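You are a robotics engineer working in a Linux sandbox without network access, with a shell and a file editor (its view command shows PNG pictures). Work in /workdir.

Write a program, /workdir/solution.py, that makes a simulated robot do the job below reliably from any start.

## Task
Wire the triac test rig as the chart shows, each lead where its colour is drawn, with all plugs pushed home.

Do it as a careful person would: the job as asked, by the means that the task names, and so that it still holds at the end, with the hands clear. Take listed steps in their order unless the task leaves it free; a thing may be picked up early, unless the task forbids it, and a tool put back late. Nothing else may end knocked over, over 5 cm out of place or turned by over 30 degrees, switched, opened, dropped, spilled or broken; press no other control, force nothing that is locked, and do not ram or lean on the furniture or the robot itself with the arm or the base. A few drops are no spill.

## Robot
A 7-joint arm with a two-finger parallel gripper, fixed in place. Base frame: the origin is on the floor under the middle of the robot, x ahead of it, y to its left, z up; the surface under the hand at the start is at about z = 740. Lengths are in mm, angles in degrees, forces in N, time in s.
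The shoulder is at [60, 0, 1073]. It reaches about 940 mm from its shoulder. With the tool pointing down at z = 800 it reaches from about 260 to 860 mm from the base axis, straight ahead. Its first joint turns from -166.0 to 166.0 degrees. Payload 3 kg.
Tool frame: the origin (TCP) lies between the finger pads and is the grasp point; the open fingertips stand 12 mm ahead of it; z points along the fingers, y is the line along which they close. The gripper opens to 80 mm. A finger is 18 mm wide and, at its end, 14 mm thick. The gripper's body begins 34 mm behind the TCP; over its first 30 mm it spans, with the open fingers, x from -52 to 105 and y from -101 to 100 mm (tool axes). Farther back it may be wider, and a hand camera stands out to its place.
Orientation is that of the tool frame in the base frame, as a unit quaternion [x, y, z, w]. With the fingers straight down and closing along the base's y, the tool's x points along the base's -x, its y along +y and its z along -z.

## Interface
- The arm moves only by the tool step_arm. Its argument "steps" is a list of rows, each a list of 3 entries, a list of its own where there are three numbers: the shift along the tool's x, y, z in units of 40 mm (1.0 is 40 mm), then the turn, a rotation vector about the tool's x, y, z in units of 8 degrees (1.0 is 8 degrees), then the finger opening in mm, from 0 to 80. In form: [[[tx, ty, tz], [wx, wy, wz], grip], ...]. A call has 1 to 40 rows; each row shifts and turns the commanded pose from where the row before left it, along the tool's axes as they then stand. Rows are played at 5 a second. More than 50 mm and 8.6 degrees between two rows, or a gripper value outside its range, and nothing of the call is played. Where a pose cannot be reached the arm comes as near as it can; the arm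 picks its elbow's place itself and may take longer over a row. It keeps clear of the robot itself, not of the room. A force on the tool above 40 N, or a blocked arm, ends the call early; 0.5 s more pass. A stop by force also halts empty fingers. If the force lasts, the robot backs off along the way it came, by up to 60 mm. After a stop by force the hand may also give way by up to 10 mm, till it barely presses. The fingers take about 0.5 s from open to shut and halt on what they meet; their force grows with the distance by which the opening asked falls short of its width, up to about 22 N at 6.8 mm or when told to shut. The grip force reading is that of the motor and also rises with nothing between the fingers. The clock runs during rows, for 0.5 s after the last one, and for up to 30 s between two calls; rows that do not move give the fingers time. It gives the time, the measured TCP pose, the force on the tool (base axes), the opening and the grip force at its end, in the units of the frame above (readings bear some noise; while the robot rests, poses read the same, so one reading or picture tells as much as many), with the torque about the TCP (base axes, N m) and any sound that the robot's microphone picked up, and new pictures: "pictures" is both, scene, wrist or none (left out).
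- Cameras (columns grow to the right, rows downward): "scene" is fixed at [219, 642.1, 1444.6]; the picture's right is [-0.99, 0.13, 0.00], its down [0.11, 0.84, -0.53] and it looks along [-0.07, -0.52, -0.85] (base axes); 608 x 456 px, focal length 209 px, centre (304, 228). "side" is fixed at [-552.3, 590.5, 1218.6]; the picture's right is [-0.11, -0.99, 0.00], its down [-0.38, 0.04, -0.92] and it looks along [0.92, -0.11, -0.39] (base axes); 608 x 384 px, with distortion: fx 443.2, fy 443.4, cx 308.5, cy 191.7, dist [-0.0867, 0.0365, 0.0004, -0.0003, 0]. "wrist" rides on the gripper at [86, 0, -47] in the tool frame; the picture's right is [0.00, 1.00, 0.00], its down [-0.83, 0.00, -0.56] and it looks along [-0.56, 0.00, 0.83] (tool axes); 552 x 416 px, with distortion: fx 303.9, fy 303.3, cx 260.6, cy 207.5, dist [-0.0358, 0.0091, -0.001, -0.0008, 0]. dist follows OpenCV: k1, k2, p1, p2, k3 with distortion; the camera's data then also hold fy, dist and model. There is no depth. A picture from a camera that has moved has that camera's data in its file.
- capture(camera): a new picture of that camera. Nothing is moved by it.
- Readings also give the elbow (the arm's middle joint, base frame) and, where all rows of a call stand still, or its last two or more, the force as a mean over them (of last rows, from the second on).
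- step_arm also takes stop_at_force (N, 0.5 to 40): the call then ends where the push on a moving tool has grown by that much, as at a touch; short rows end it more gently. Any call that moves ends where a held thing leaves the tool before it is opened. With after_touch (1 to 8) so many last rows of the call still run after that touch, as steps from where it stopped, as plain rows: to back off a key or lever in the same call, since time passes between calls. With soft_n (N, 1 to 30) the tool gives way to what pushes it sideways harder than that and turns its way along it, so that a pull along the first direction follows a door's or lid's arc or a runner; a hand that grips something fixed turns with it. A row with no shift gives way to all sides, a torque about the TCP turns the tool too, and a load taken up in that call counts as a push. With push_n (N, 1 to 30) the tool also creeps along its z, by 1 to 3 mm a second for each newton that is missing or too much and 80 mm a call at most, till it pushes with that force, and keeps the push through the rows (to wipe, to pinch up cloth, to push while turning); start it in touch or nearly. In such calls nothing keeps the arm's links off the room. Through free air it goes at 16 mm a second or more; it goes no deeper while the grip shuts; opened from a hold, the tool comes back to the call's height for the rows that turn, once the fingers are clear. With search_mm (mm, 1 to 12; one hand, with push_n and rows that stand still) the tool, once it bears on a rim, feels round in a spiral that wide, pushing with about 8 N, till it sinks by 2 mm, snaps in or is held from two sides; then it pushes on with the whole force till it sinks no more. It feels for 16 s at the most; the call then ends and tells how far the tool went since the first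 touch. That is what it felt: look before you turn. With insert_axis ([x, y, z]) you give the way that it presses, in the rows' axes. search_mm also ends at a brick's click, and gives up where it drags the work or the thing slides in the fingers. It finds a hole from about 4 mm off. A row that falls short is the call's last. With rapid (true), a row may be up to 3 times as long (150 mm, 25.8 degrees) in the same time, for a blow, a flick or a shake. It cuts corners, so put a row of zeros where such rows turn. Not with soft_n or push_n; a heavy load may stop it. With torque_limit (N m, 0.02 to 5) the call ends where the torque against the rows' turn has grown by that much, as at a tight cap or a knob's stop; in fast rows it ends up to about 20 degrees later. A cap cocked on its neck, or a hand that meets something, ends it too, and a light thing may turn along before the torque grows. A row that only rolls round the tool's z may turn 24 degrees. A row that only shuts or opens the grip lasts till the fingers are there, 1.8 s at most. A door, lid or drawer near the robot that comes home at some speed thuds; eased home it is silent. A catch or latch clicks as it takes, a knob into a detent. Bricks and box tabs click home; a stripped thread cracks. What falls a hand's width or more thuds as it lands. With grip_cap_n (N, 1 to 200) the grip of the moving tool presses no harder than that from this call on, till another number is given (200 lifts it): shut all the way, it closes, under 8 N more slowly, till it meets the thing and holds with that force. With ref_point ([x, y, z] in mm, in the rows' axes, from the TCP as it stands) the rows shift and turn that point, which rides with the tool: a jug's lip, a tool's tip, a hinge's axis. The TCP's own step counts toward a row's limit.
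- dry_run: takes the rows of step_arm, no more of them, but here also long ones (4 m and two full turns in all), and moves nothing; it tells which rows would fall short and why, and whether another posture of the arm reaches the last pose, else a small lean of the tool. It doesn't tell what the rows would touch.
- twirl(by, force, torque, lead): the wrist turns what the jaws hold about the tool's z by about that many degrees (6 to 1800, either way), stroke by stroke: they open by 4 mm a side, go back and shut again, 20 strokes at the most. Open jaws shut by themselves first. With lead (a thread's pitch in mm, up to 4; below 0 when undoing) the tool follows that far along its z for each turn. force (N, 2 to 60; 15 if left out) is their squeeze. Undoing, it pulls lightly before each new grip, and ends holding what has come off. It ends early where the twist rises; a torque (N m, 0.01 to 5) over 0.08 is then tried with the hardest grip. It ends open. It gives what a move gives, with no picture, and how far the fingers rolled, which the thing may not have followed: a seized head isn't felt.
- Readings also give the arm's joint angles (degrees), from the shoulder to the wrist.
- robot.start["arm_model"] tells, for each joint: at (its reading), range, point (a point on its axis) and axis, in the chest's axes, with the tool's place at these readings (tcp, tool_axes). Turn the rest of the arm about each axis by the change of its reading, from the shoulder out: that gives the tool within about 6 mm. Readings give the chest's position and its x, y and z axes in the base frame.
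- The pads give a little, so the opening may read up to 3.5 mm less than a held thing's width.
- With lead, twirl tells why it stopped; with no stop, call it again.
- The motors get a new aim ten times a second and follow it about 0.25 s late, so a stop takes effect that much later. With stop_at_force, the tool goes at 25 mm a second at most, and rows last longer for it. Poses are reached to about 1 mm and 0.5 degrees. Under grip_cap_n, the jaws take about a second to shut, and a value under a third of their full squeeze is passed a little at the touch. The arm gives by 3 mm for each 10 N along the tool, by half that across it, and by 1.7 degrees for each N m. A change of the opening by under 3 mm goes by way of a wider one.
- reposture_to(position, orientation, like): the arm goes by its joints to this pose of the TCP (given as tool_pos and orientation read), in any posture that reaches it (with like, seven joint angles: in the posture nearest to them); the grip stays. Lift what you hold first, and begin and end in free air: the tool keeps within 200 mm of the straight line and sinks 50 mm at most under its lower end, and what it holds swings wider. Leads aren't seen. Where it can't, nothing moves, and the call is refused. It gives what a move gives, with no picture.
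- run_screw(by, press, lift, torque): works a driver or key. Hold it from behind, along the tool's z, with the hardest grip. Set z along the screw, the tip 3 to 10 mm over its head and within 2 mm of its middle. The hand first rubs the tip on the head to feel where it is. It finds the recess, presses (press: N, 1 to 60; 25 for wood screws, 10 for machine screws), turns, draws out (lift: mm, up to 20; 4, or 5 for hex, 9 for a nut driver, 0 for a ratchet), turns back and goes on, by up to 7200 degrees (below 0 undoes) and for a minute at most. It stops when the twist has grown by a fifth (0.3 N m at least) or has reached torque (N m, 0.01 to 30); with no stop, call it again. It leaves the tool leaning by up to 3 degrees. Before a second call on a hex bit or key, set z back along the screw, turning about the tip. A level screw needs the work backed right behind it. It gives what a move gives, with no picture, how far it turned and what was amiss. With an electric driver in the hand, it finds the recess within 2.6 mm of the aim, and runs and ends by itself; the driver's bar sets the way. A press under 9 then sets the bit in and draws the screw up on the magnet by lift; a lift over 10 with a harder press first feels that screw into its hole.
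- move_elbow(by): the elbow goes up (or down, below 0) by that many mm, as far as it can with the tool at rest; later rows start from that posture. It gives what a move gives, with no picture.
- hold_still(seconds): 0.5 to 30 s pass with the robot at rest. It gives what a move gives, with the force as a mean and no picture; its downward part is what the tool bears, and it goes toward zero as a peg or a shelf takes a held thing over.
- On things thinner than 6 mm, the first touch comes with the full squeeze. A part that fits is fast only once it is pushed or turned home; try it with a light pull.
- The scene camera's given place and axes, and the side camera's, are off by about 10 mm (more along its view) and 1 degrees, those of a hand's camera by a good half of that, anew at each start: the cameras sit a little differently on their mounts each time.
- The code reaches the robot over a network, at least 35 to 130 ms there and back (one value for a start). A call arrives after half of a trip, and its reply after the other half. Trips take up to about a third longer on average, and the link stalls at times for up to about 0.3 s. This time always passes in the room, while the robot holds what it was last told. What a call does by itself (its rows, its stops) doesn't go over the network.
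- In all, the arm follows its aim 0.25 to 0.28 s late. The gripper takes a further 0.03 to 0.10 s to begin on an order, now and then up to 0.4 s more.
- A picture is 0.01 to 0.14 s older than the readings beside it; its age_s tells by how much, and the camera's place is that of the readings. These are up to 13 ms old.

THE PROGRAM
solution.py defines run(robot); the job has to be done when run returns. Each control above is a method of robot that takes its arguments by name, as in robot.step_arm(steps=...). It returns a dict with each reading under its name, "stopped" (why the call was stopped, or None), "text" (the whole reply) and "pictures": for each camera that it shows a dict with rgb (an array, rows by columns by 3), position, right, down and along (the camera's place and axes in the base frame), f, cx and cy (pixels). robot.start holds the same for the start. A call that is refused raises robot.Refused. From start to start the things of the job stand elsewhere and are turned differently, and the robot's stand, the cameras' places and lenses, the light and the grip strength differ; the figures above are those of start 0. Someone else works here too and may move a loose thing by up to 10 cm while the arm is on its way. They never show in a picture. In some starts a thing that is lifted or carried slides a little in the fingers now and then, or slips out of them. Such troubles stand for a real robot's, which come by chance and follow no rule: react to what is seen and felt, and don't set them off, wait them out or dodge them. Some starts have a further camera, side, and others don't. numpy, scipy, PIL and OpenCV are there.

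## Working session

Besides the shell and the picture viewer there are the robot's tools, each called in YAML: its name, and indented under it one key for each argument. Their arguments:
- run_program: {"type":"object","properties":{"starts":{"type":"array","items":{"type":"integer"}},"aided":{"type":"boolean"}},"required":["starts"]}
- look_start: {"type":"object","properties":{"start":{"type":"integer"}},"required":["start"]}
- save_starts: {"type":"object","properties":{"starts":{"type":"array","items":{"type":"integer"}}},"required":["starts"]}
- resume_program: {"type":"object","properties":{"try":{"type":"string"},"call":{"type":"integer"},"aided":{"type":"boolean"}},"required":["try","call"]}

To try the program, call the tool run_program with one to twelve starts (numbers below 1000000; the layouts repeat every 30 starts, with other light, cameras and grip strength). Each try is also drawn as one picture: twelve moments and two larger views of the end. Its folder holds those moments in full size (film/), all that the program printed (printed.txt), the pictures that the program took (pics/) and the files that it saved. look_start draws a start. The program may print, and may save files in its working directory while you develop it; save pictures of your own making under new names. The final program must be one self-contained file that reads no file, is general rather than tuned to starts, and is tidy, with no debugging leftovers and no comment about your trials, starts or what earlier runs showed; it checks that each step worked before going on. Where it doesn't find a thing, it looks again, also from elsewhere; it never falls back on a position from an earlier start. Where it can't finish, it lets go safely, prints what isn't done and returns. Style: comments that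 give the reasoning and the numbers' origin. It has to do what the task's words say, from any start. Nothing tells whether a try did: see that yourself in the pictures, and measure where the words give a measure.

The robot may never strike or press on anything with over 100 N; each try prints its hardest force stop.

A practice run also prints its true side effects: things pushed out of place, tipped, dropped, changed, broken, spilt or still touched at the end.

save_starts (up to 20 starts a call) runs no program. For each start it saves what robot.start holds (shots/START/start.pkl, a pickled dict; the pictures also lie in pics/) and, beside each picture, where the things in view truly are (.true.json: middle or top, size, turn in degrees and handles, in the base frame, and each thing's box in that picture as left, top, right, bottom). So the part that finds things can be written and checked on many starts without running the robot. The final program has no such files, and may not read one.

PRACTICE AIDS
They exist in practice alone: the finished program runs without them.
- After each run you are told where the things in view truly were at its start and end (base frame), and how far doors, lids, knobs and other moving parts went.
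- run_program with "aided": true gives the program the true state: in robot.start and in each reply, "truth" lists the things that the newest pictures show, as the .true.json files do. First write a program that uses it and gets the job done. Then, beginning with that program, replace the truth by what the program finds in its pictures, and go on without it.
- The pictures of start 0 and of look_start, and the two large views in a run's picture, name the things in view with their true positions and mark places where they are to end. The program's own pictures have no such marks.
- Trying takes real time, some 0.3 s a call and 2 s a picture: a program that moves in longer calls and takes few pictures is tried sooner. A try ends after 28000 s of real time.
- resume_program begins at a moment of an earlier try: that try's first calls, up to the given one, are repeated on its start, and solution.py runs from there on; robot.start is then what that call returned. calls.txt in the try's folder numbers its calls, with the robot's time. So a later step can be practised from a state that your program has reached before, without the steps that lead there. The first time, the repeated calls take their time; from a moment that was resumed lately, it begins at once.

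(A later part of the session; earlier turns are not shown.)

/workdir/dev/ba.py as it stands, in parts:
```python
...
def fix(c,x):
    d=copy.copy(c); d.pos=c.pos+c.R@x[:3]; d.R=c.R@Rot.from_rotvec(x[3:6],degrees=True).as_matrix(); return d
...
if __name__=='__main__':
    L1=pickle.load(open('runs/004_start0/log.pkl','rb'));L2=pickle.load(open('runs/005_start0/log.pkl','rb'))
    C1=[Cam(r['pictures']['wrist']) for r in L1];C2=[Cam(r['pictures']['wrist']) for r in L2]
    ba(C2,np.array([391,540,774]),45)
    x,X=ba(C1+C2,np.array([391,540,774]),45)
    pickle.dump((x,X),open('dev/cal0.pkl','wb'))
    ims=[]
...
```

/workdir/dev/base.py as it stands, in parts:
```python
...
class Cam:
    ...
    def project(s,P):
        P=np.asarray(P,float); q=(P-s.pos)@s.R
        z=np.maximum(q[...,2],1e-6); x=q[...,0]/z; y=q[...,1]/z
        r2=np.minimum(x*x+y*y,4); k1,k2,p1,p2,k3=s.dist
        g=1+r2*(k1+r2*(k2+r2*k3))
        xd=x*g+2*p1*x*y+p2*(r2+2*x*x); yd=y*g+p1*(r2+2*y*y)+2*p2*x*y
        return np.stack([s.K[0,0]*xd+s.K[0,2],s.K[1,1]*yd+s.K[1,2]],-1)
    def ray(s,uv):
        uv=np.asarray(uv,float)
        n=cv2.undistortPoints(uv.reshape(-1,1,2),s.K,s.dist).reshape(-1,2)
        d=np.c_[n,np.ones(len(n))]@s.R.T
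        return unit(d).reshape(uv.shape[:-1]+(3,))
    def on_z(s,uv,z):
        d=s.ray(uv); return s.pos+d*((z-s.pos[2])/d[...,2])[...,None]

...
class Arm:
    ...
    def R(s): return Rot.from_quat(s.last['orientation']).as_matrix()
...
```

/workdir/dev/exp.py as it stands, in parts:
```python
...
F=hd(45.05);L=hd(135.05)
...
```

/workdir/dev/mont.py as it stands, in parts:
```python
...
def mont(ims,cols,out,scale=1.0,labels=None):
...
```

View /workdir/v/m.png

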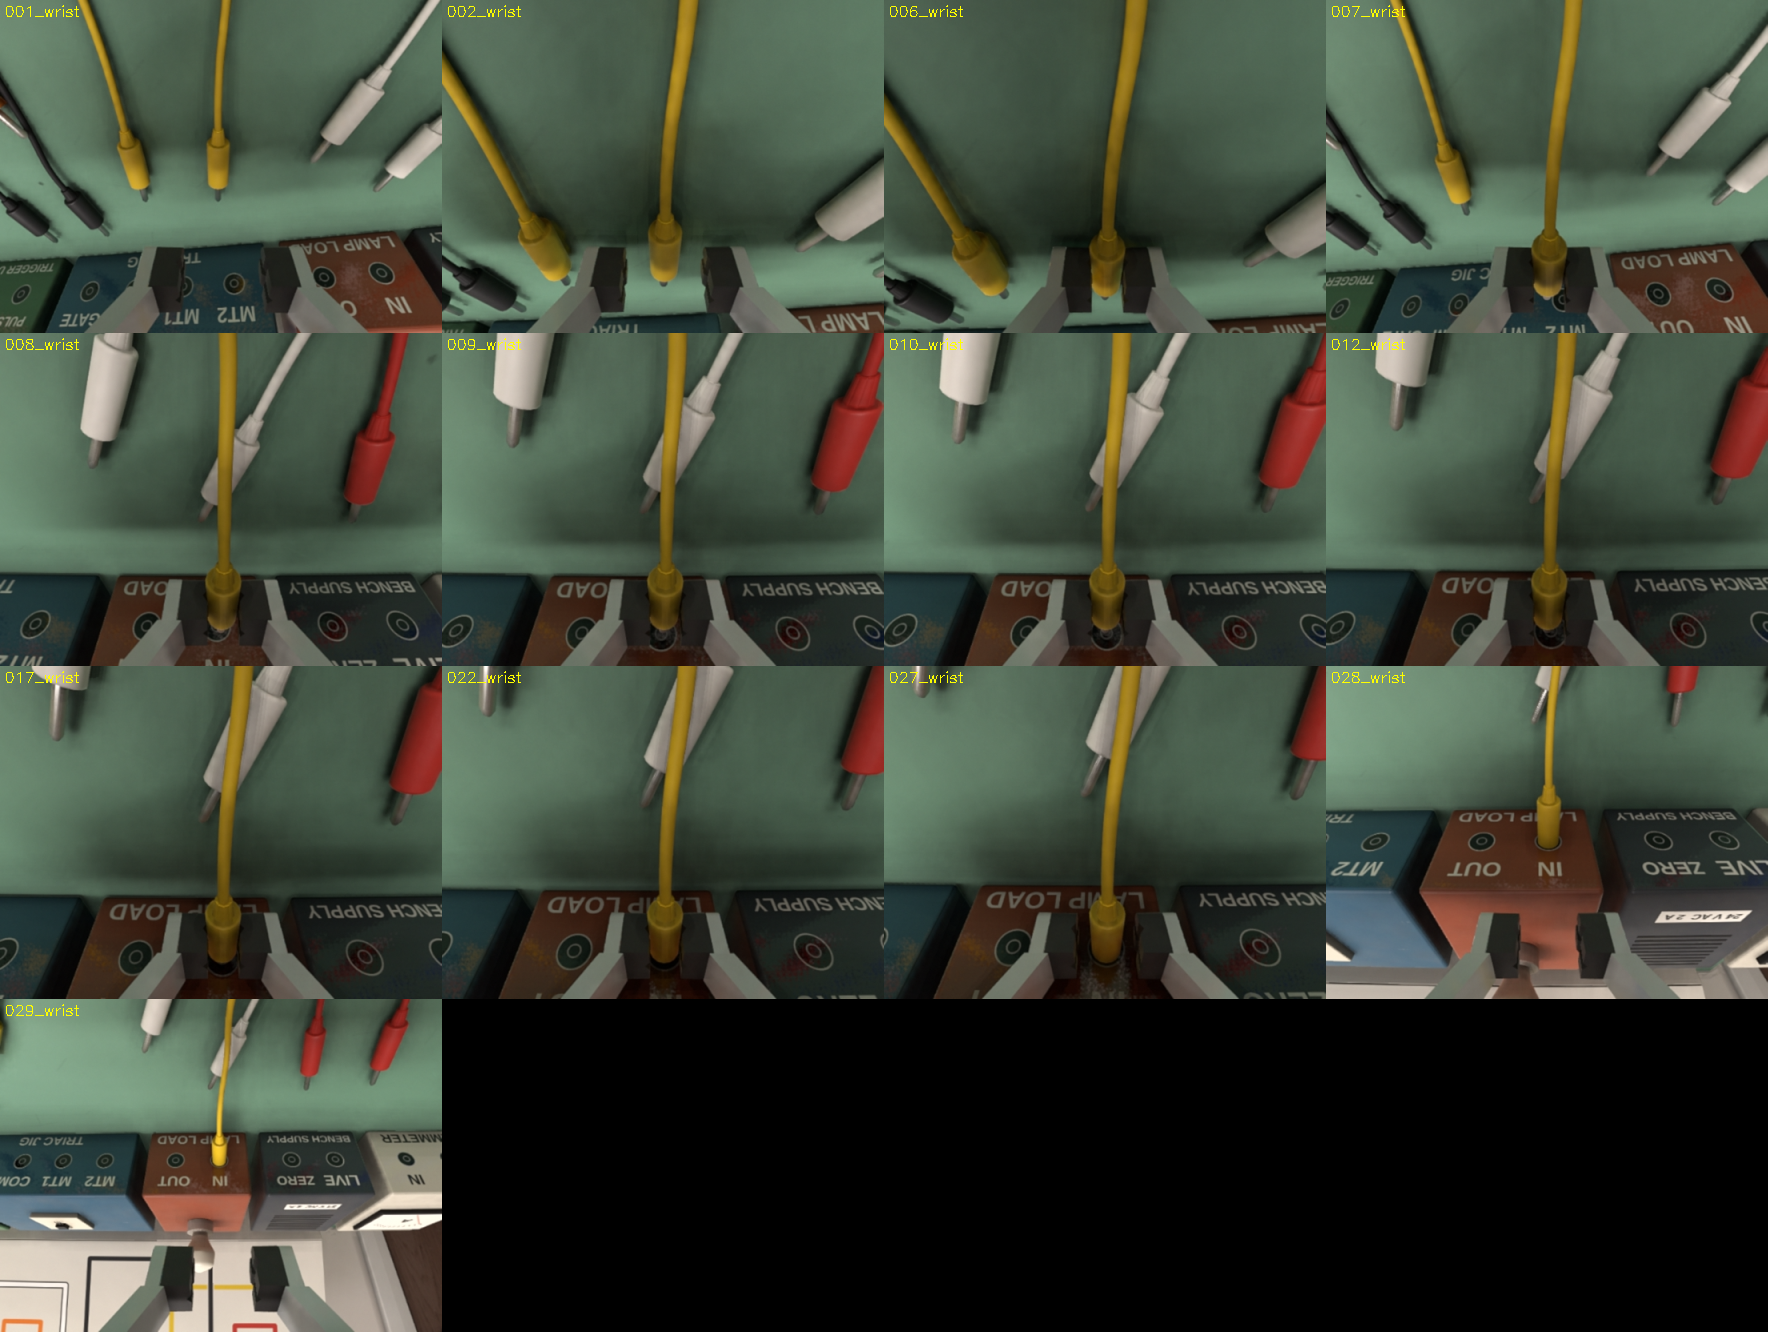

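```bash
cd /workdir; cat > dev/t3.py <<'EOF'
import sys; sys.path.insert(0,'dev')
from ba import *
x,X=pickle.load(open('dev/cal0.pkl','rb'))
L1=pickle.load(open('runs/004_start0/log.pkl','rb'));L2=pickle.load(open('runs/005_start0/log.pkl','rb'))
C1=[fix(Cam(r['pictures']['wrist']),x) for r in L1];C2=[fix(Cam(r['pictures']['wrist']),x) for r in L2]
O=X.mean(0); O=(X[0]+X[11])/2; O[2]=740
a=np.radians(45.06);F=np.array([np.cos(a),np.sin(a),0]);Rt=np.array([F[1],-F[0],0])
print(O)
def tri(obs):
    A=np.zeros((3,3));b=np.zeros(3)
    for c,uv in obs:
        d=c.ray(uv);M=np.eye(3)-np.outer(d,d);A+=M;b+=M@c.pos
    P=np.linalg.solve(A,b); return ((P-O)@np.array([Rt,F,up]).T).round(1)
ims=[]
for c,z in((C1[0],70),(C1[0],0)):
    u=np.arange(-400,400,.8);w=np.arange(160,-340,-.8) if z==0 else np.arange(200,-20,-.8)
    G=O+u[None,:,None]*Rt+w[:,None,None]*F+z*up
    uv=c.project(G).astype(np.float32)
    im=cv2.remap(c.rgb,uv[...,0],uv[...,1],cv2.INTER_CUBIC)[...,::-1].copy()
    for t in range(-400,400,50): cv2.putText(im,'|%d'%t,(int((t+400)/.8)-2,12),0,.4,(0,0,255))
    for t in range(-300,200,50): cv2.putText(im,'_%d'%t,(0,int((w[0]-t)/.8)),0,.4,(0,0,255))
    ims.append(im)
s=pickle.load(open('shots/0/start.pkl','rb'));sc=Cam(s['pictures']['scene']);sd=Cam(s['pictures']['side'])
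for n,a_,b_ in [('dot0',(396,309),(336,354)),('dot7',(206.5,309),(580,289)),('dot9',(165.5,309),(625,279)),('corner',(419,397),(241,203))]:
    print(n,tri([(C1[1],a_),(sd,np.array(b_)/2.5)]))
print('edge',(sc.on_z(np.array([[1027,845],[512,470],[880,1135]])/2.5,740)-O)@np.array([Rt,F,up]).T)
print('pole',sc.on_z(np.array([950,543])/2.5,740))
cv2.imwrite('v/m.png',np.vstack(ims))
EOF
python3 dev/t3.py
```

```text
[335.88825339 596.28037185 740.        ]
dot0 [-161.3  195.3  224. ]
dot7 [115.3 199.5 224.7]
dot9 [175.3 196.2 225. ]
corner [-197.   244.9  347.4]
edge [[-338.08557434 -284.57955371    0.        ]
 [ 635.65909554 -293.27720439    0.        ]
 [-323.84260203   34.50872835    0.        ]]
pole [-153.57721267  196.54843721  740.        ]
```

View /workdir/v/m.png

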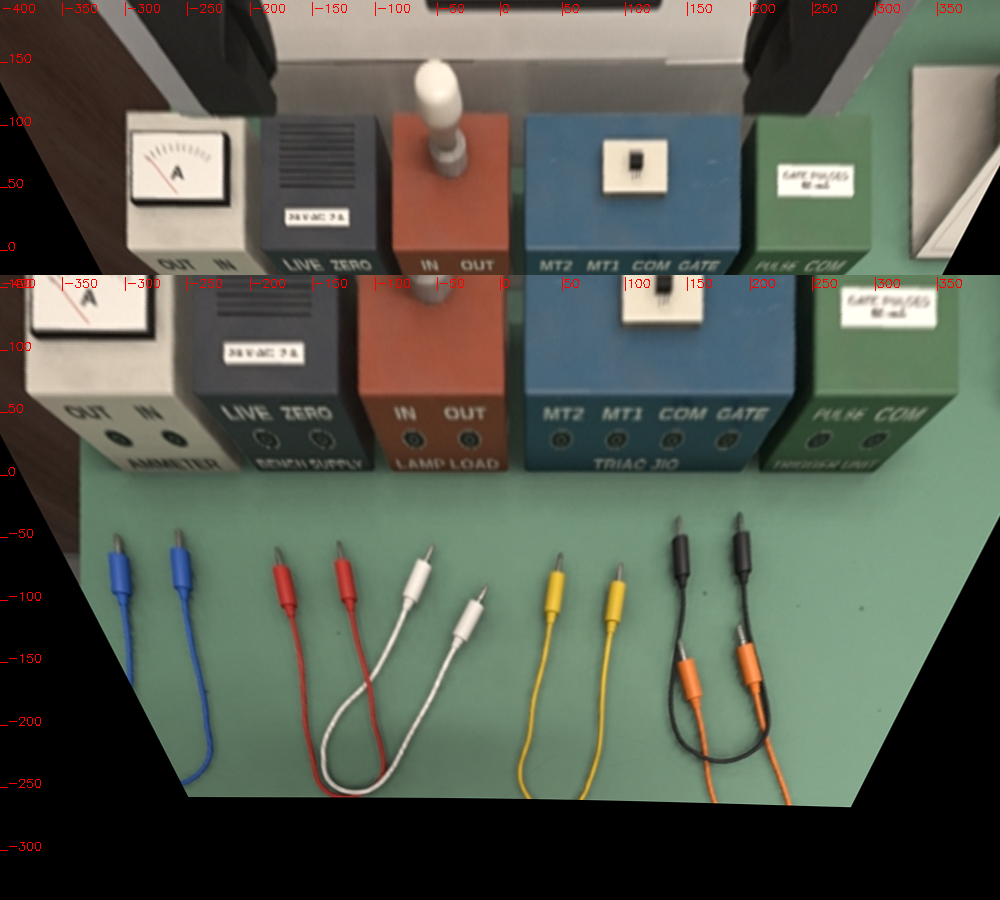

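```bash
cd /workdir; cat > dev/t4.py <<'EOF'
import sys; sys.path.insert(0,'dev')
from base import *; from mont import *
import json
UP=np.array([0,0,1.])
TOPS=[(-146,92,(0.0,0.08)),(-40,92,(0.72,-0.28)),(106,172,(-0.42,0.30)),(252,92,(-0.38,-0.42))]
def sample(c,G,im=None):
    uv=c.project(G).astype(np.float32); uv[((G-c.pos)@c.R[:,2])<50]=-9
    return cv2.remap(c.rgb if im is None else im,uv[...,0],uv[...,1],cv2.INTER_LINEAR)
def find(cams):
    res=8.; g=np.arange(-1200,1201,res); n=len(g)
    G=np.stack(np.broadcast_arrays(g[None,:],g[:,None],810.),-1)
    maps=np.zeros((n,n,4),np.float32)
    for c in cams:
        im=sample(c,G).astype(np.float32); L=np.log(im+4); ch=np.stack([L[...,0]-L[...,1],L[...,2]-L[...,1]],-1)
        for k,(_,_,col) in enumerate(TOPS):
            maps[...,k]+=np.exp(-((ch-col)**2).sum(-1)/(2*.17**2))*(im.max(-1)>10)
    maps/=len(cams)
    best=(0,)
    for yaw in np.arange(-180,180,2):
        M=cv2.getRotationMatrix2D(((n-1)/2,(n-1)/2),float(yaw-90),1)
        r=cv2.warpAffine(maps,M,(n,n)); sc=1
        for k,(x,w,_) in enumerate(TOPS):
            b=cv2.blur(r[...,k],(int(w/res)|1,int(110/res)|1))
            sc=sc*(np.roll(b,(-7,-round(x/res)),(0,1))+.03)
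        y,x=np.unravel_index(sc.argmax(),sc.shape)
        if sc.max()>best[0]:
            a=np.radians(yaw);F=np.array([np.cos(a),np.sin(a),0]);Rt=np.array([F[1],-F[0],0])
            best=(sc.max(),yaw,g[x]*Rt+g[y]*F+740*UP)
    return best
ims=[];poses={}
for i in range(30):
    s=pickle.load(open(f'shots/{i}/start.pkl','rb')); C={k:Cam(p) for k,p in s['pictures'].items()}
    sc,yaw,O=find(list(C.values())); b=find([C['scene'],C['wrist']]); poses[i]=(yaw,O)
    a=np.radians(yaw);F=np.array([np.cos(a),np.sin(a),0]);Rt=np.array([F[1],-F[0],0]); A=np.array([Rt,F,UP])
    print(i,round(sc**.25,2),yaw,O[:2].round(),'| no side',round(b[0]**.25,2),b[1]-yaw,(b[2]-O)[:2].round(),'| base in rig',(A@(np.array([60,0,740])-O))[:2].round(),'cam',C['scene'].pos.round(),(A@(C['scene'].pos-O)).round(),'hand',(A@(s['tool_pos']-O)).round())
    u=np.arange(-400,440,2.5);w=np.arange(20,-320,-2.5)
    ims.append(sample(C['side'],O+u[None,:,None]*Rt+w[:,None,None]*F+4*UP)[...,::-1].copy())
mont(ims,5,'v/m.png',1,range(30))
EOF
time python3 dev/t4.py
```

```text
0 0.36 44 [339. 594.] | no side 0.29 0 [ 0. 11.] | base in rig [ 234. -613.] cam [ 219.  642. 1445.] [-118.  -52.  705.] hand [ 295. -178.  343.]
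1 0.53 -2 [655. 185.] | no side 0.52 -8 [-10.  18.] | base in rig [ 206. -588.] cam [  57. -490. 1448.] [ 696. -574.  708.] hand [-101. -272.  276.]
2 0.5 36 [359. 636.] | no side 0.49 0 [ -2. -11.] | base in rig [ 339. -615.] cam [ 404. -489. 1447.] [ 937. -625.  707.] hand [ -13. -316.  290.]
3 0.37 46 [296. 560.] | no side 0.32 0 [  0. -11.] | base in rig [ 219. -566.] cam [ 397.  496. 1443.] [117.  24. 703.] hand [ 280. -134.  366.]
4 0.44 0 [808.  80.] | no side 0.36 -10 [-4. 14.] | base in rig [  80. -748.] cam [ 405.  639. 1288.] [-559. -403.  548.] hand [-326. -464.  344.]
5 0.4 46 [441. 641.] | no side 0.39 2 [12. -6.] | base in rig [ 171. -726.] cam [ 394.  645. 1444.] [-37. -30. 704.] hand [ 182. -237.  360.]
6 0.48 0 [600. 184.] | no side 0.44 -2 [15.  3.] | base in rig [ 184. -540.] cam [ 395.  494. 1285.] [-310. -205.  545.] hand [-174. -391.  301.]
7 0.43 40 [463. 493.] | no side 0.37 -4 [ -7. -33.] | base in rig [ 119. -626.] cam [ 396. -639. 1448.] [ 824. -780.  708.] hand [-296. -366.  279.]
8 0.43 42 [252. 593.] | no side 0.48 2 [7. 2.] | base in rig [ 312. -539.] cam [  53.  644. 1284.] [-171. -114.  544.] hand [ 68. -73. 302.]
9 0.5 42 [404. 579.] | no side 0.47 -6 [-19.   7.] | base in rig [ 200. -643.] cam [ 404. -636. 1295.] [ 903. -813.  555.] hand [ -77. -195.  315.]
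10 0.38 42 [361. 627.] | no side 0.29 -10 [ 2. 15.] | base in rig [ 264. -643.] cam [ 395.  643. 1445.] [ 11.  36. 705.] hand [ -92. -479.  352.]
11 0.46 42 [322. 527.] | no side 0.41 -8 [-19.  -4.] | base in rig [ 216. -547.] cam [ 217.  645. 1444.] [-158.    1.  704.] hand [-192. -333.  282.]
12 0.47 44 [438. 479.] | no side 0.39 2 [ 0. -2.] | base in rig [  82. -605.] cam [  58.  498. 1285.] [-278. -260.  545.] hand [ 278. -280.  375.]
13 0.32 44 [305. 628.] | no side 0.28 0 [ 6. -6.] | base in rig [ 282. -613.] cam [ 219.  644. 1284.] [-71. -51. 544.] hand [ 186. -177.  269.]
14 0.54 44 [333. 600.] | no side 0.51 2 [  2. -11.] | base in rig [ 242. -613.] cam [  49.  643. 1444.] [-229. -174.  704.] hand [-242. -456.  378.]
15 0.56 0 [648. 240.] | no side 0.55 0 [0. 0.] | base in rig [ 240. -588.] cam [ 227.  643. 1446.] [-403. -421.  706.] hand [ 209. -132.  323.]
16 0.41 44 [429. 615.] | no side 0.3 -12 [-4. 19.] | base in rig [ 186. -693.] cam [ 399.  645. 1443.] [-42.  -1. 703.] hand [ -97. -316.  269.]
17 0.52 36 [419. 621.] | no side 0.49 2 [ -2. -11.] | base in rig [ 291. -655.] cam [ 404. -490. 1448.] [ 890. -664.  708.] hand [-124. -342.  322.]
18 0.46 44 [292. 549.] | no side 0.44 0 [-6.  6.] | base in rig [ 234. -549.] cam [  48.  641. 1285.] [-236. -112.  545.] hand [-152. -374.  339.]
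19 0.48 44 [435. 620.] | no side 0.47 0 [ 6. -6.] | base in rig [ 186. -701.] cam [ 221.  497. 1443.] [ -60. -240.  703.] hand [ 170. -236.  368.]
20 0.5 44 [333. 577.] | no side 0.46 2 [-3.  6.] | base in rig [ 226. -597.] cam [ 396.  495. 1444.] [103. -11. 704.] hand [ -89. -339.  342.]
21 0.55 36 [437. 555.] | no side 0.51 0 [ 2. 11.] | base in rig [ 227. -631.] cam [  59.  649. 1445.] [-299. -251.  705.] hand [   3. -342.  348.]
22 0.53 34 [478. 564.] | no side 0.53 2 [-12.  -8.] | base in rig [ 234. -662.] cam [ 218. -488. 1448.] [ 727. -804.  708.] hand [-135. -477.  316.]
23 0.33 34 [341. 625.] | no side 0.3 10 [38.  7.] | base in rig [ 362. -582.] cam [ 397.  496. 1443.] [139. -25. 703.] hand [ 395. -229.  290.]
24 0.48 44 [337. 526.] | no side 0.46 -2 [-4.  0.] | base in rig [ 186. -565.] cam [  49.  643. 1444.] [-285. -126.  704.] hand [ 52. -58. 321.]
25 0.39 36 [316. 586.] | no side 0.35 8 [22. -3.] | base in rig [ 323. -551.] cam [  57.  499. 1444.] [ -82. -261.  704.] hand [427. -75. 339.]
26 0.42 36 [353. 603.] | no side 0.37 0 [-5.  6.] | base in rig [ 315. -591.] cam [ 395. -486. 1294.] [ 906. -606.  554.] hand [  40. -289.  288.]
27 0.52 42 [435. 629.] | no side 0.47 -2 [ 7. 14.] | base in rig [ 216. -699.] cam [  54.  644. 1444.] [-267. -273.  704.] hand [ 119. -238.  366.]
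28 0.53 44 [406. 593.] | no side 0.49 0 [6. 6.] | base in rig [ 186. -661.] cam [ 395.  649. 1443.] [-48.  31. 703.] hand [ -79. -214.  375.]
29 0.47 38 [312. 589.] | no side 0.46 4 [ 13. -17.] | base in rig [ 309. -561.] cam [ 390. -634. 1294.] [1012. -691.  554.] hand [  34. -116.  308.]
real	1m9.236s
user	1m7.957s
sys	0m1.331s
```

View /workdir/v/m.png

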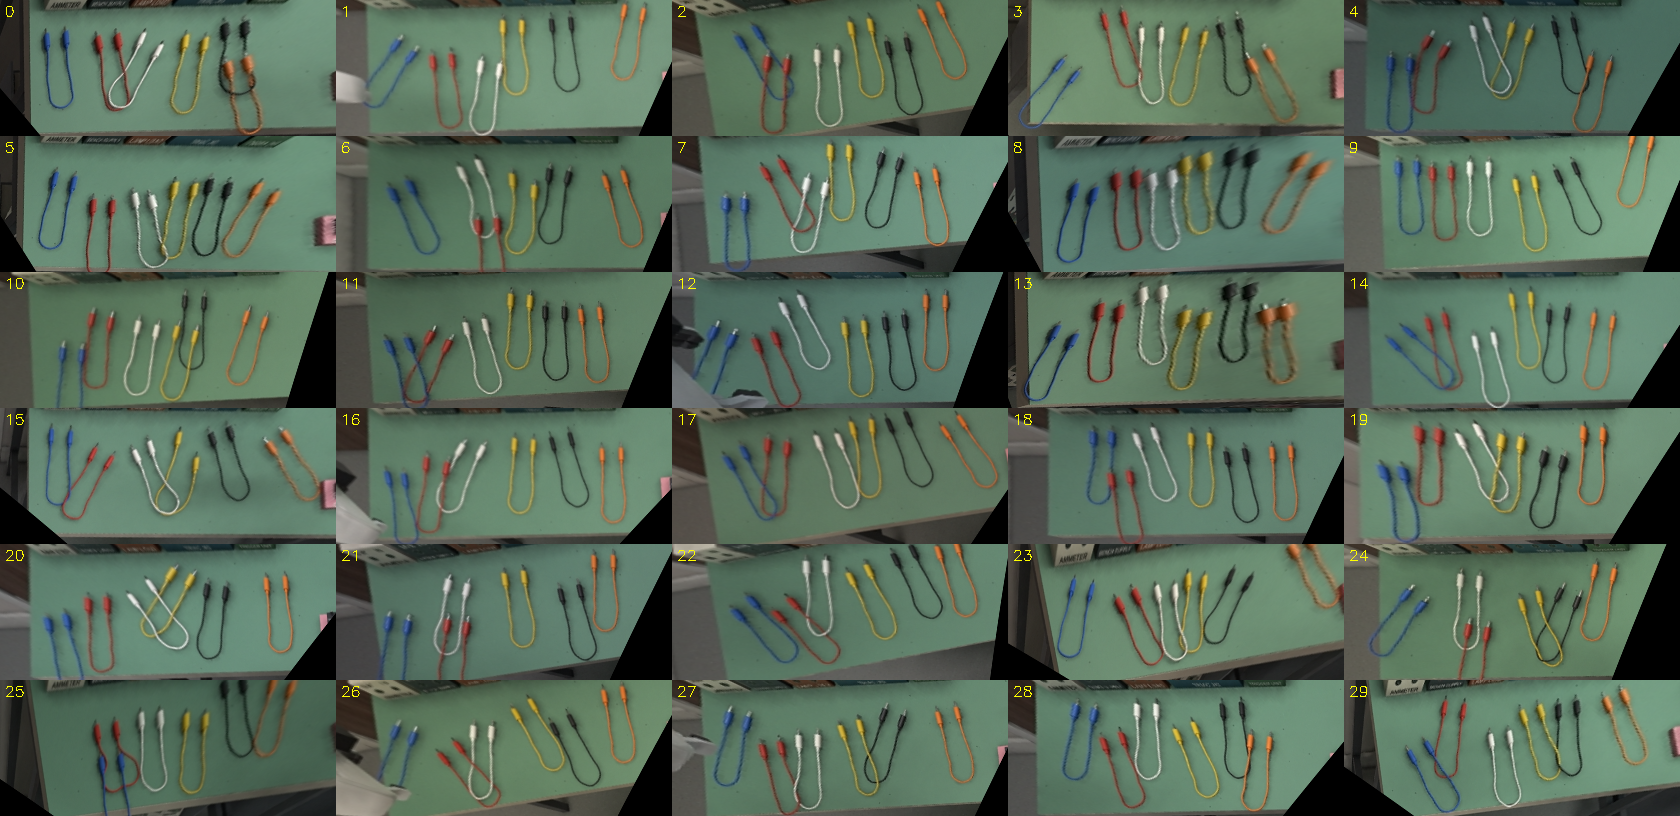

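```bash
cd /workdir; cat > dev/t5.py <<'EOF'
import sys; sys.path.insert(0,'dev')
from base import *; from mont import *
ims=[]
for i,cam,ax in [(19,'side',0),(4,'side',0),(8,'side',1),(12,'side',0)]:
    s=pickle.load(open(f'shots/{i}/start.pkl','rb')); c=Cam(s['pictures'][cam]); R=Rot.from_quat(s['orientation']).as_matrix(); p=np.array(s['tool_pos'])
    print(i,R.T@(c.pos-p))
    u=np.arange(-130,130,.6);w=np.arange(-200,30,.6)
    G=p+u[None,:,None]*R[:,ax]+w[:,None,None]*R[:,2]
    uv=c.project(G).astype(np.float32); im=cv2.remap(c.rgb,uv[...,0],uv[...,1],cv2.INTER_CUBIC)[...,::-1].copy()
    for t in range(-120,130,20): cv2.line(im,(int((t+130)/.6),0),(int((t+130)/.6),400),(0,0,255) if t==0 else (0,160,255) if t%100==0 else (120,200,120),1)
    for t in range(-200,30,20): cv2.line(im,(0,int((t+200)/.6)),(440,int((t+200)/.6)),(0,0,255) if t==0 else (0,160,255) if t%100==0 else (120,200,120),1)
    ims.append(im)
mont(ims,4,'v/m.png',1)
EOF
python3 dev/t5.py
```

```text
19 [-127.9 -552.6  -91.7]
4 [  20.7 -947.  -377.1]
8 [829.5 307.9 -15.2]
12 [-239.5 -320.2 -256. ]
```

View /workdir/v/m.png

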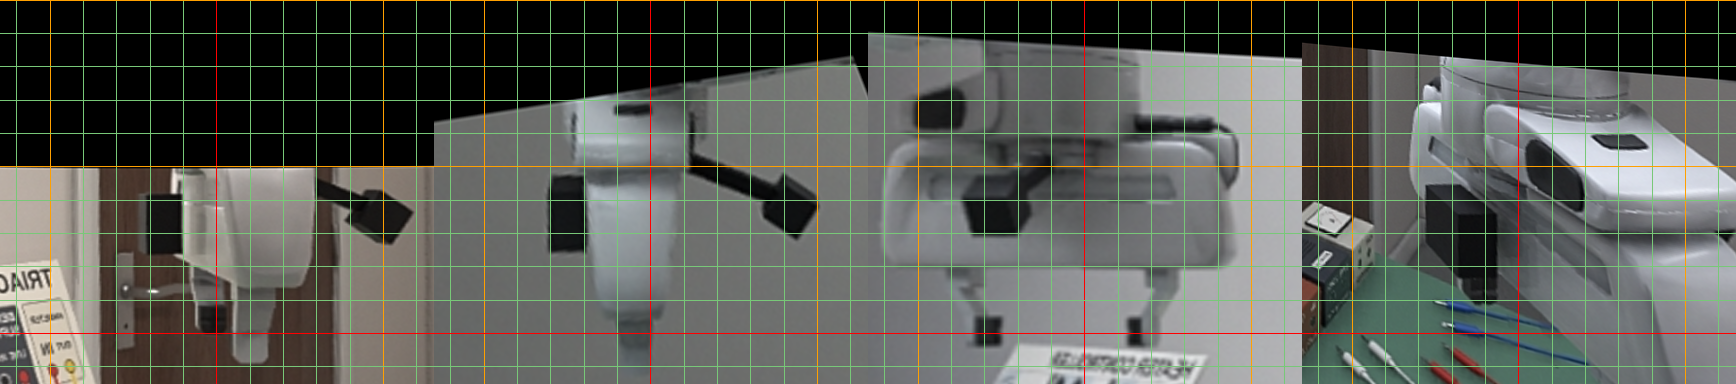

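```bash
cd /workdir; mkdir -p src; cat > src/a_geom.py <<'EOF'
import copy

import cv2
import numpy as np
from scipy.optimize import least_squares, linear_sum_assignment
from scipy.spatial.transform import Rotation

X, Y, Z = np.eye(3)

# The rig, as measured in calibrated hand-camera pictures. Rig frame: origin on the bench under
# the middle of the row of sockets, x to the right, y into the boxes, z up.
BENCH_Z = 740.0                  # base frame; a first guess from the task's text
SOCKET_X = np.cumsum([0, 40, 66, 40, 66, 40, 66, 40, 40, 40, 66, 40]) - 272.0
SOCKET_Z = 34.5
BOX_HALF_ROW, BOX_DEPTH, BOX_HEIGHT = 298.0, 110.0, 70.0
# Middle, width and (log R/G, log B/G) of the tops of supply, lamp load, jig and trigger unit.
BOX_TOPS = [(-146, 92, (0.0, 0.08)), (-40, 92, (0.72, -0.28)),
            (106, 172, (-0.42, 0.30)), (252, 92, (-0.38, -0.42))]


class GiveUp(Exception):
    """The job cannot go on."""


def unit(v):
    return v / np.linalg.norm(v, axis=-1, keepdims=True)


def wrap(angle):
    return (angle + 180.0) % 360.0 - 180.0


def direction(heading, pitch=0.0):
    """Unit vector; heading 0 points at the boxes, positive headings to the left."""
    h, p = np.radians(heading), np.radians(pitch)
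    return np.array([-np.sin(h) * np.cos(p), np.cos(h) * np.cos(p), np.sin(p)])


def heading_of(v):
    return np.degrees(np.arctan2(-v[0], v[1]))


def tool_axes(heading, tilt):
    """Fingers down and leaning ahead by tilt, closing across the heading, camera behind."""
    z = direction(heading, tilt - 90.0)
    y = direction(heading + 90.0)
    return np.array([np.cross(y, z), y, z]).T


def grid(origin, u, v, us, vs):
    """Points origin + a u + b v; a runs along the columns, b along the rows."""
    return origin + us[None, :, None] * u + vs[:, None, None] * v


def peak(scores):
    """Best score and its (column, row), refined by a parabola through its neighbours."""
    r, c = np.unravel_index(scores.argmax(), scores.shape)
    place = []
    for line, i in ((scores[r], c), (scores[:, c], r)):
        bend = line[i - 1] - 2 * line[i] + line[i + 1] if 0 < i < len(line) - 1 else 0.0
        place.append(i + (0.5 * (line[i - 1] - line[i + 1]) / bend if bend < 0 else 0.0))
    return scores[r, c], np.array(place)


class Frame:
    """A level frame inside the base frame."""

    def __init__(self, origin=(0.0, 0.0, 0.0), turn=0.0):
        self.origin, self.turn = np.array(origin, float), turn
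        self.axes = Rotation.from_euler('z', turn, degrees=True).as_matrix()

    def inward(self, p):
        return (np.asarray(p, float) - self.origin) @ self.axes

    def outward(self, p):
        return self.origin + np.asarray(p, float) @ self.axes.T


class View:
    """A picture with its camera's lens, place and axes (columns: right, down, along)."""

    def __init__(self, picture):
        self.rgb = np.asarray(picture['rgb'])
        self.pos = np.array(picture['position'], float)
        axes = np.array([picture[k] for k in ('right', 'down', 'along')], float).T
        self.axes = Rotation.from_matrix(axes).as_matrix()
        self.focal = np.array([picture['f'], picture.get('fy', picture['f'])], float)
        self.centre = np.array([picture['cx'], picture['cy']], float)
        self.dist = np.array(picture.get('dist', np.zeros(5)), float)

    def seen_in(self, frame, mount=np.zeros(6)):
        """The same view in another frame, with the camera's mounting error taken out."""
        view = copy.copy(self)
        view.pos = frame.inward(self.pos + self.axes @ mount[:3])
        view.axes = (frame.axes.T @ self.axes
                     @ Rotation.from_rotvec(np.radians(mount[3:])).as_matrix())
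        return view

    def project(self, points):
        """Pixels of points; those behind or far beside the camera land outside the picture."""
        q = (points - self.pos) @ self.axes
        n = q[..., :2] / np.maximum(q[..., 2:], 1e-3)
        x, y = n[..., 0], n[..., 1]
        r2 = np.minimum(x * x + y * y, 4.0)
        k1, k2, p1, p2, k3 = self.dist
        gain = 1 + r2 * (k1 + r2 * (k2 + r2 * k3))
        bent = np.stack([x * gain + 2 * p1 * x * y + p2 * (r2 + 2 * x * x),
                         y * gain + p1 * (r2 + 2 * y * y) + 2 * p2 * x * y], -1)
        return np.clip(bent * self.focal + self.centre, -9999, 9999)

    def shows(self, points, margin=0):
        px = self.project(points)
        return ((px >= margin) & (px < np.array(self.rgb.shape[1::-1]) - margin)).all(-1)

    def sample(self, points, image=None):
        """The picture, or an image of its size, at a grid of points; 0 outside it."""
        px = self.project(points).astype(np.float32)
        image = self.rgb if image is None else image
        return cv2.remap(image, px[..., 0], px[..., 1], cv2.INTER_LINEAR)

    def grey(self):
        return self.rgb.astype(np.float32).mean(-1)


def chroma(rgb):
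    """(log R/G, log B/G): blind to shade, and a colour cast only shifts it."""
    log = np.log(np.asarray(rgb, np.float32) + 4.0)
    return log[..., [0, 2]] - log[..., 1:2]
EOF
cat > src/b_rig.py <<'EOF'


# ---------------------------------------------------------------------------- finding the rig

def guess_rig(views):
    """Rig frame, to some 30 mm and 10 degrees, from the colours of the boxes' tops."""
    cell = 8.0
    span = np.arange(-1200.0, 1201.0, cell)
    plane = grid(Z * (BENCH_Z + BOX_HEIGHT), X, Y, span, span)
    likeness = np.zeros(plane.shape[:2] + (len(BOX_TOPS),), np.float32)
    for view in views:
        seen, shown = chroma(view.sample(plane)), view.shows(plane)
        for k, (_, _, colour) in enumerate(BOX_TOPS):
            likeness[..., k] += shown * np.exp(-((seen - colour) ** 2).sum(-1) / (2 * 0.17 ** 2))
    likeness /= len(views)
    middle, best = (len(span) - 1) / 2, (0.0, None)
    for turn in np.arange(-180.0, 180.0, 3.0):
        turned = cv2.warpAffine(likeness, cv2.getRotationMatrix2D((middle, middle), turn, 1),
                                plane.shape[:2])
        # A product, so that all four tops have to be there; the sockets face the robot.
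        score = (span > 250)[:, None] * 1.0
        for k, (x, width, _) in enumerate(BOX_TOPS):
            mean = cv2.blur(turned[..., k], (int(width / cell) | 1, int(BOX_DEPTH / cell) | 1))
            score = score * (0.03 + np.roll(mean, (-round(BOX_DEPTH / 2 / cell),
                                                   -round(x / cell)), (0, 1)))
        row, column = np.unravel_index(score.argmax(), score.shape)
        if score[row, column] > best[0]:
            origin = Frame(turn=turn).outward([span[column], span[row], BENCH_Z])
            best = (score[row, column], Frame(origin, turn))
    return best[1]


def ring_match(image, cell):
    """Likeness to a socket: pale rings of radius 7.6 and 2.75 mm with dark metal between."""
    span = np.arange(-round(8.5 / cell), round(8.5 / cell) + 1) * cell
    r = np.hypot(*np.meshgrid(span, span))
    pattern = np.exp(-((r - 7.6) / 0.8) ** 2) + 0.6 * np.exp(-((r - 2.75) / 0.7) ** 2)
    score = cv2.matchTemplate(image, pattern.astype(np.float32), cv2.TM_CCOEFF_NORMED,
                              mask=(r < 8.4).astype(np.float32))
    return np.where(np.abs(score) <= 1.0, score, 0.0)


def find_socket_row(view, frame):
    """A better rig frame from one picture of the boxes' fronts, or None if they aren't in it."""
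    view = view.seen_in(frame)
    grey = view.grey()
    xs, ys, zs = np.arange(-400, 400, 0.5), np.arange(-120, 120, 1.0), np.arange(-17, 18) * 0.5
    score = np.array([ring_match(view.sample(grid(Y * y + Z * SOCKET_Z, X, Z, xs, zs), grey),
                                 0.5)[0] for y in ys])
    # The camera's unknown mounting error bends the row by a few mm.
    score = cv2.dilate(np.maximum(score - 0.5, 0).astype(np.float32), np.ones((5, 13)))[:, ::2]
    xs = xs[17:-17:2]
    best = (0.0, None)
    for turn in np.arange(-20, 20.1, 0.5):
        total = sum(np.roll(score, -np.round([x * np.sin(np.radians(turn)),
                                              x * np.cos(np.radians(turn))]).astype(int), (0, 1))
                    for x in SOCKET_X)
        row, column = np.unravel_index(total.argmax(), total.shape)
        if total[row, column] > best[0]:
            best = (total[row, column],
                    Frame(frame.outward([xs[column], ys[row], 0]), frame.turn + turn))
    # A socket matches by 0.8 or more and lettering by under 0.6, so this asks for about seven.
    return best[1] if best[0] > 2.2 else None


def socket_place(k):
    return np.array([SOCKET_X[k], 0.0, SOCKET_Z])


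def spot_sockets(view, reach):
    """(socket, pixel) of each socket that is seen within reach mm of where it is expected."""
    cell, grey, found = 0.25, view.grey(), []
    span = np.arange(-round((8.5 + reach) / cell), round((8.5 + reach) / cell) + 1) * cell
    for k in range(len(SOCKET_X)):
        score = ring_match(view.sample(grid(socket_place(k), X, Z, span, span), grey), cell)
        match, place = peak(score)
        dx, dz = (place - (len(score) - 1) / 2) * cell
        point = socket_place(k) + dx * X + dz * Z
        if match > 0.78 and view.shows(point, 14):
            found.append((k, view.project(point)))
    return found


def adjust(sightings, frame, mount):
    """Fit the rig frame and the hand camera's mounting error to all sockets seen so far.

    Returns both, and the median misfit in pixels."""
    def misfit(p):
        rig = Frame(p[:3], p[3])
        return np.concatenate([(view.seen_in(rig, p[4:]).project(
            np.array([socket_place(k) for k, _ in found])) - [px for _, px in found]).ravel()
            for view, found in sightings])

    def cost(p):
        # Rings are found to 0.3 px; the task gives the mounting error as about 5 mm, 0.6 degrees.
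        return np.r_[misfit(p) / 0.3, p[4:7] / 5.0, p[7:] / 0.6]

    p = least_squares(cost, np.r_[frame.origin, frame.turn, mount], loss='soft_l1',
                      x_scale='jac').x
    return Frame(p[:3], p[3]), p[4:], np.median(np.abs(misfit(p)))
EOF
cat > src/e_arm.py <<'EOF'


# ------------------------------------------------------------------------------------ the arm

SHOULDER = np.array([60.0, 0.0, 1073.0])
CAMERA_AT = np.array([86.0, 0.0, -47.0])        # tool frame, from the task's text
CAMERA_ALONG = np.array([-0.56, 0.0, 0.83])
STILL = [[0.0, 0.0, 0.0], [0.0, 0.0, 0.0]]


class Arm:
    """Moves the tool and takes hand-camera pictures, all in the rig frame."""

    def __init__(self, robot):
        self.robot, self.reply = robot, robot.start
        self.frame, self.mount = Frame(), np.zeros(6)
        self.grip = 80.0

    @property
    def pos(self):
        return self.frame.inward(self.reply['tool_pos'])

    @property
    def axes(self):
        return self.frame.axes.T @ Rotation.from_quat(self.reply['orientation']).as_matrix()

    def rows(self, poses, step):
        """Rows that go straight from the measured pose through poses, step mm at a time."""
        rows, pos, axes = [], self.pos, self.axes
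        for goal, goal_axes in poses:
            turn = Rotation.from_matrix(axes.T @ goal_axes).as_rotvec()
            n = int(max(np.linalg.norm(goal - pos) / step, np.degrees(np.linalg.norm(turn)) / 7)) + 1
            for _ in range(n):
                rows.append([(axes.T @ (goal - pos) / n / 40).tolist(),
                             (np.degrees(turn) / n / 8).tolist(), self.grip])
                axes = axes @ Rotation.from_rotvec(turn / n).as_matrix()
            pos = goal
        return rows

    def play(self, rows, **options):
        """Play rows; False if the robot stopped them early."""
        for first in range(0, len(rows), 40):
            self.reply = self.robot.step_arm(steps=rows[first:first + 40], **options)
            if self.reply['stopped']:
                return False
        return True

    def move(self, *poses, step=40.0, **options):
        return self.play(self.rows(poses, step) + [STILL + [self.grip]], **options)

    def raw_view(self):
        return View(self.robot.capture(camera='wrist')['pictures']['wrist'])

    def view(self):
        return self.raw_view().seen_in(self.frame, self.mount)


def looking_at(point, heading, tilt, distance):
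    """Tool pose that has point in the middle of the hand camera's picture."""
    axes = tool_axes(heading, tilt)
    return point - axes @ (CAMERA_AT + distance * CAMERA_ALONG), axes
EOF
cat > dev/collect.py <<'EOF'

import pickle
def run(robot):
    arm=Arm(robot); log=[]
    arm.frame=guess_rig([View(p) for p in robot.start['pictures'].values()])
    def go(pose,tag):
        ok=arm.move(pose)
        v=arm.raw_view(); log.append((tag,v,arm.reply['tool_pos'],arm.reply['orientation']))
        print(tag,(arm.pos-pose[0]).round(1),arm.reply['stopped'],arm.reply['joint angles'],arm.reply['elbow'])
        return v
    v=go((np.array([0,-170,220.]),tool_axes(0,15)),'wide')
    f=find_socket_row(v,arm.frame)
    print('row',f.origin-arm.frame.origin,f.turn-arm.frame.turn); arm.frame=f
    sight=[]
    def add(v):
        found=spot_sockets(v.seen_in(arm.frame,arm.mount),12)
        if found: sight.append((v,found))
        arm.frame,arm.mount,m=adjust(sight,arm.frame,arm.mount)
        print('  ',len(found),arm.frame.origin.round(1),round(arm.frame.turn,2),arm.mount.round(2),round(m,2))
    add(v)
    for x,h,t,d in [(-170,35,15,210),(-150,0,15,170),(0,-35,10,190),(60,35,0,170),(190,0,15,150),(190,-35,10,200)]:
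        add(go(looking_at(np.array([x,0,SOCKET_Z]),h,t,d),'cal'))
    go((np.array([60,-110,310.]),tool_axes(0,28)),'chart')
    go((np.array([-60,-110,310.]),tool_axes(0,28)),'chart')
    for x in (-190,190):
        go(looking_at(np.array([x,-150,0.]),0,-12,320),'survey')
    for x in (200,0,-200):
        go(looking_at(np.array([x,-110,0.]),0,0,160),'close')
    pickle.dump(dict(frame=(arm.frame.origin,arm.frame.turn),mount=arm.mount,log=[(t,v.__dict__,p,o) for t,v,p,o in log]),open('log.pkl','wb'))
EOF
cat src/a_geom.py src/b_rig.py src/e_arm.py dev/collect.py > solution.py
```

```text
(no output)
```

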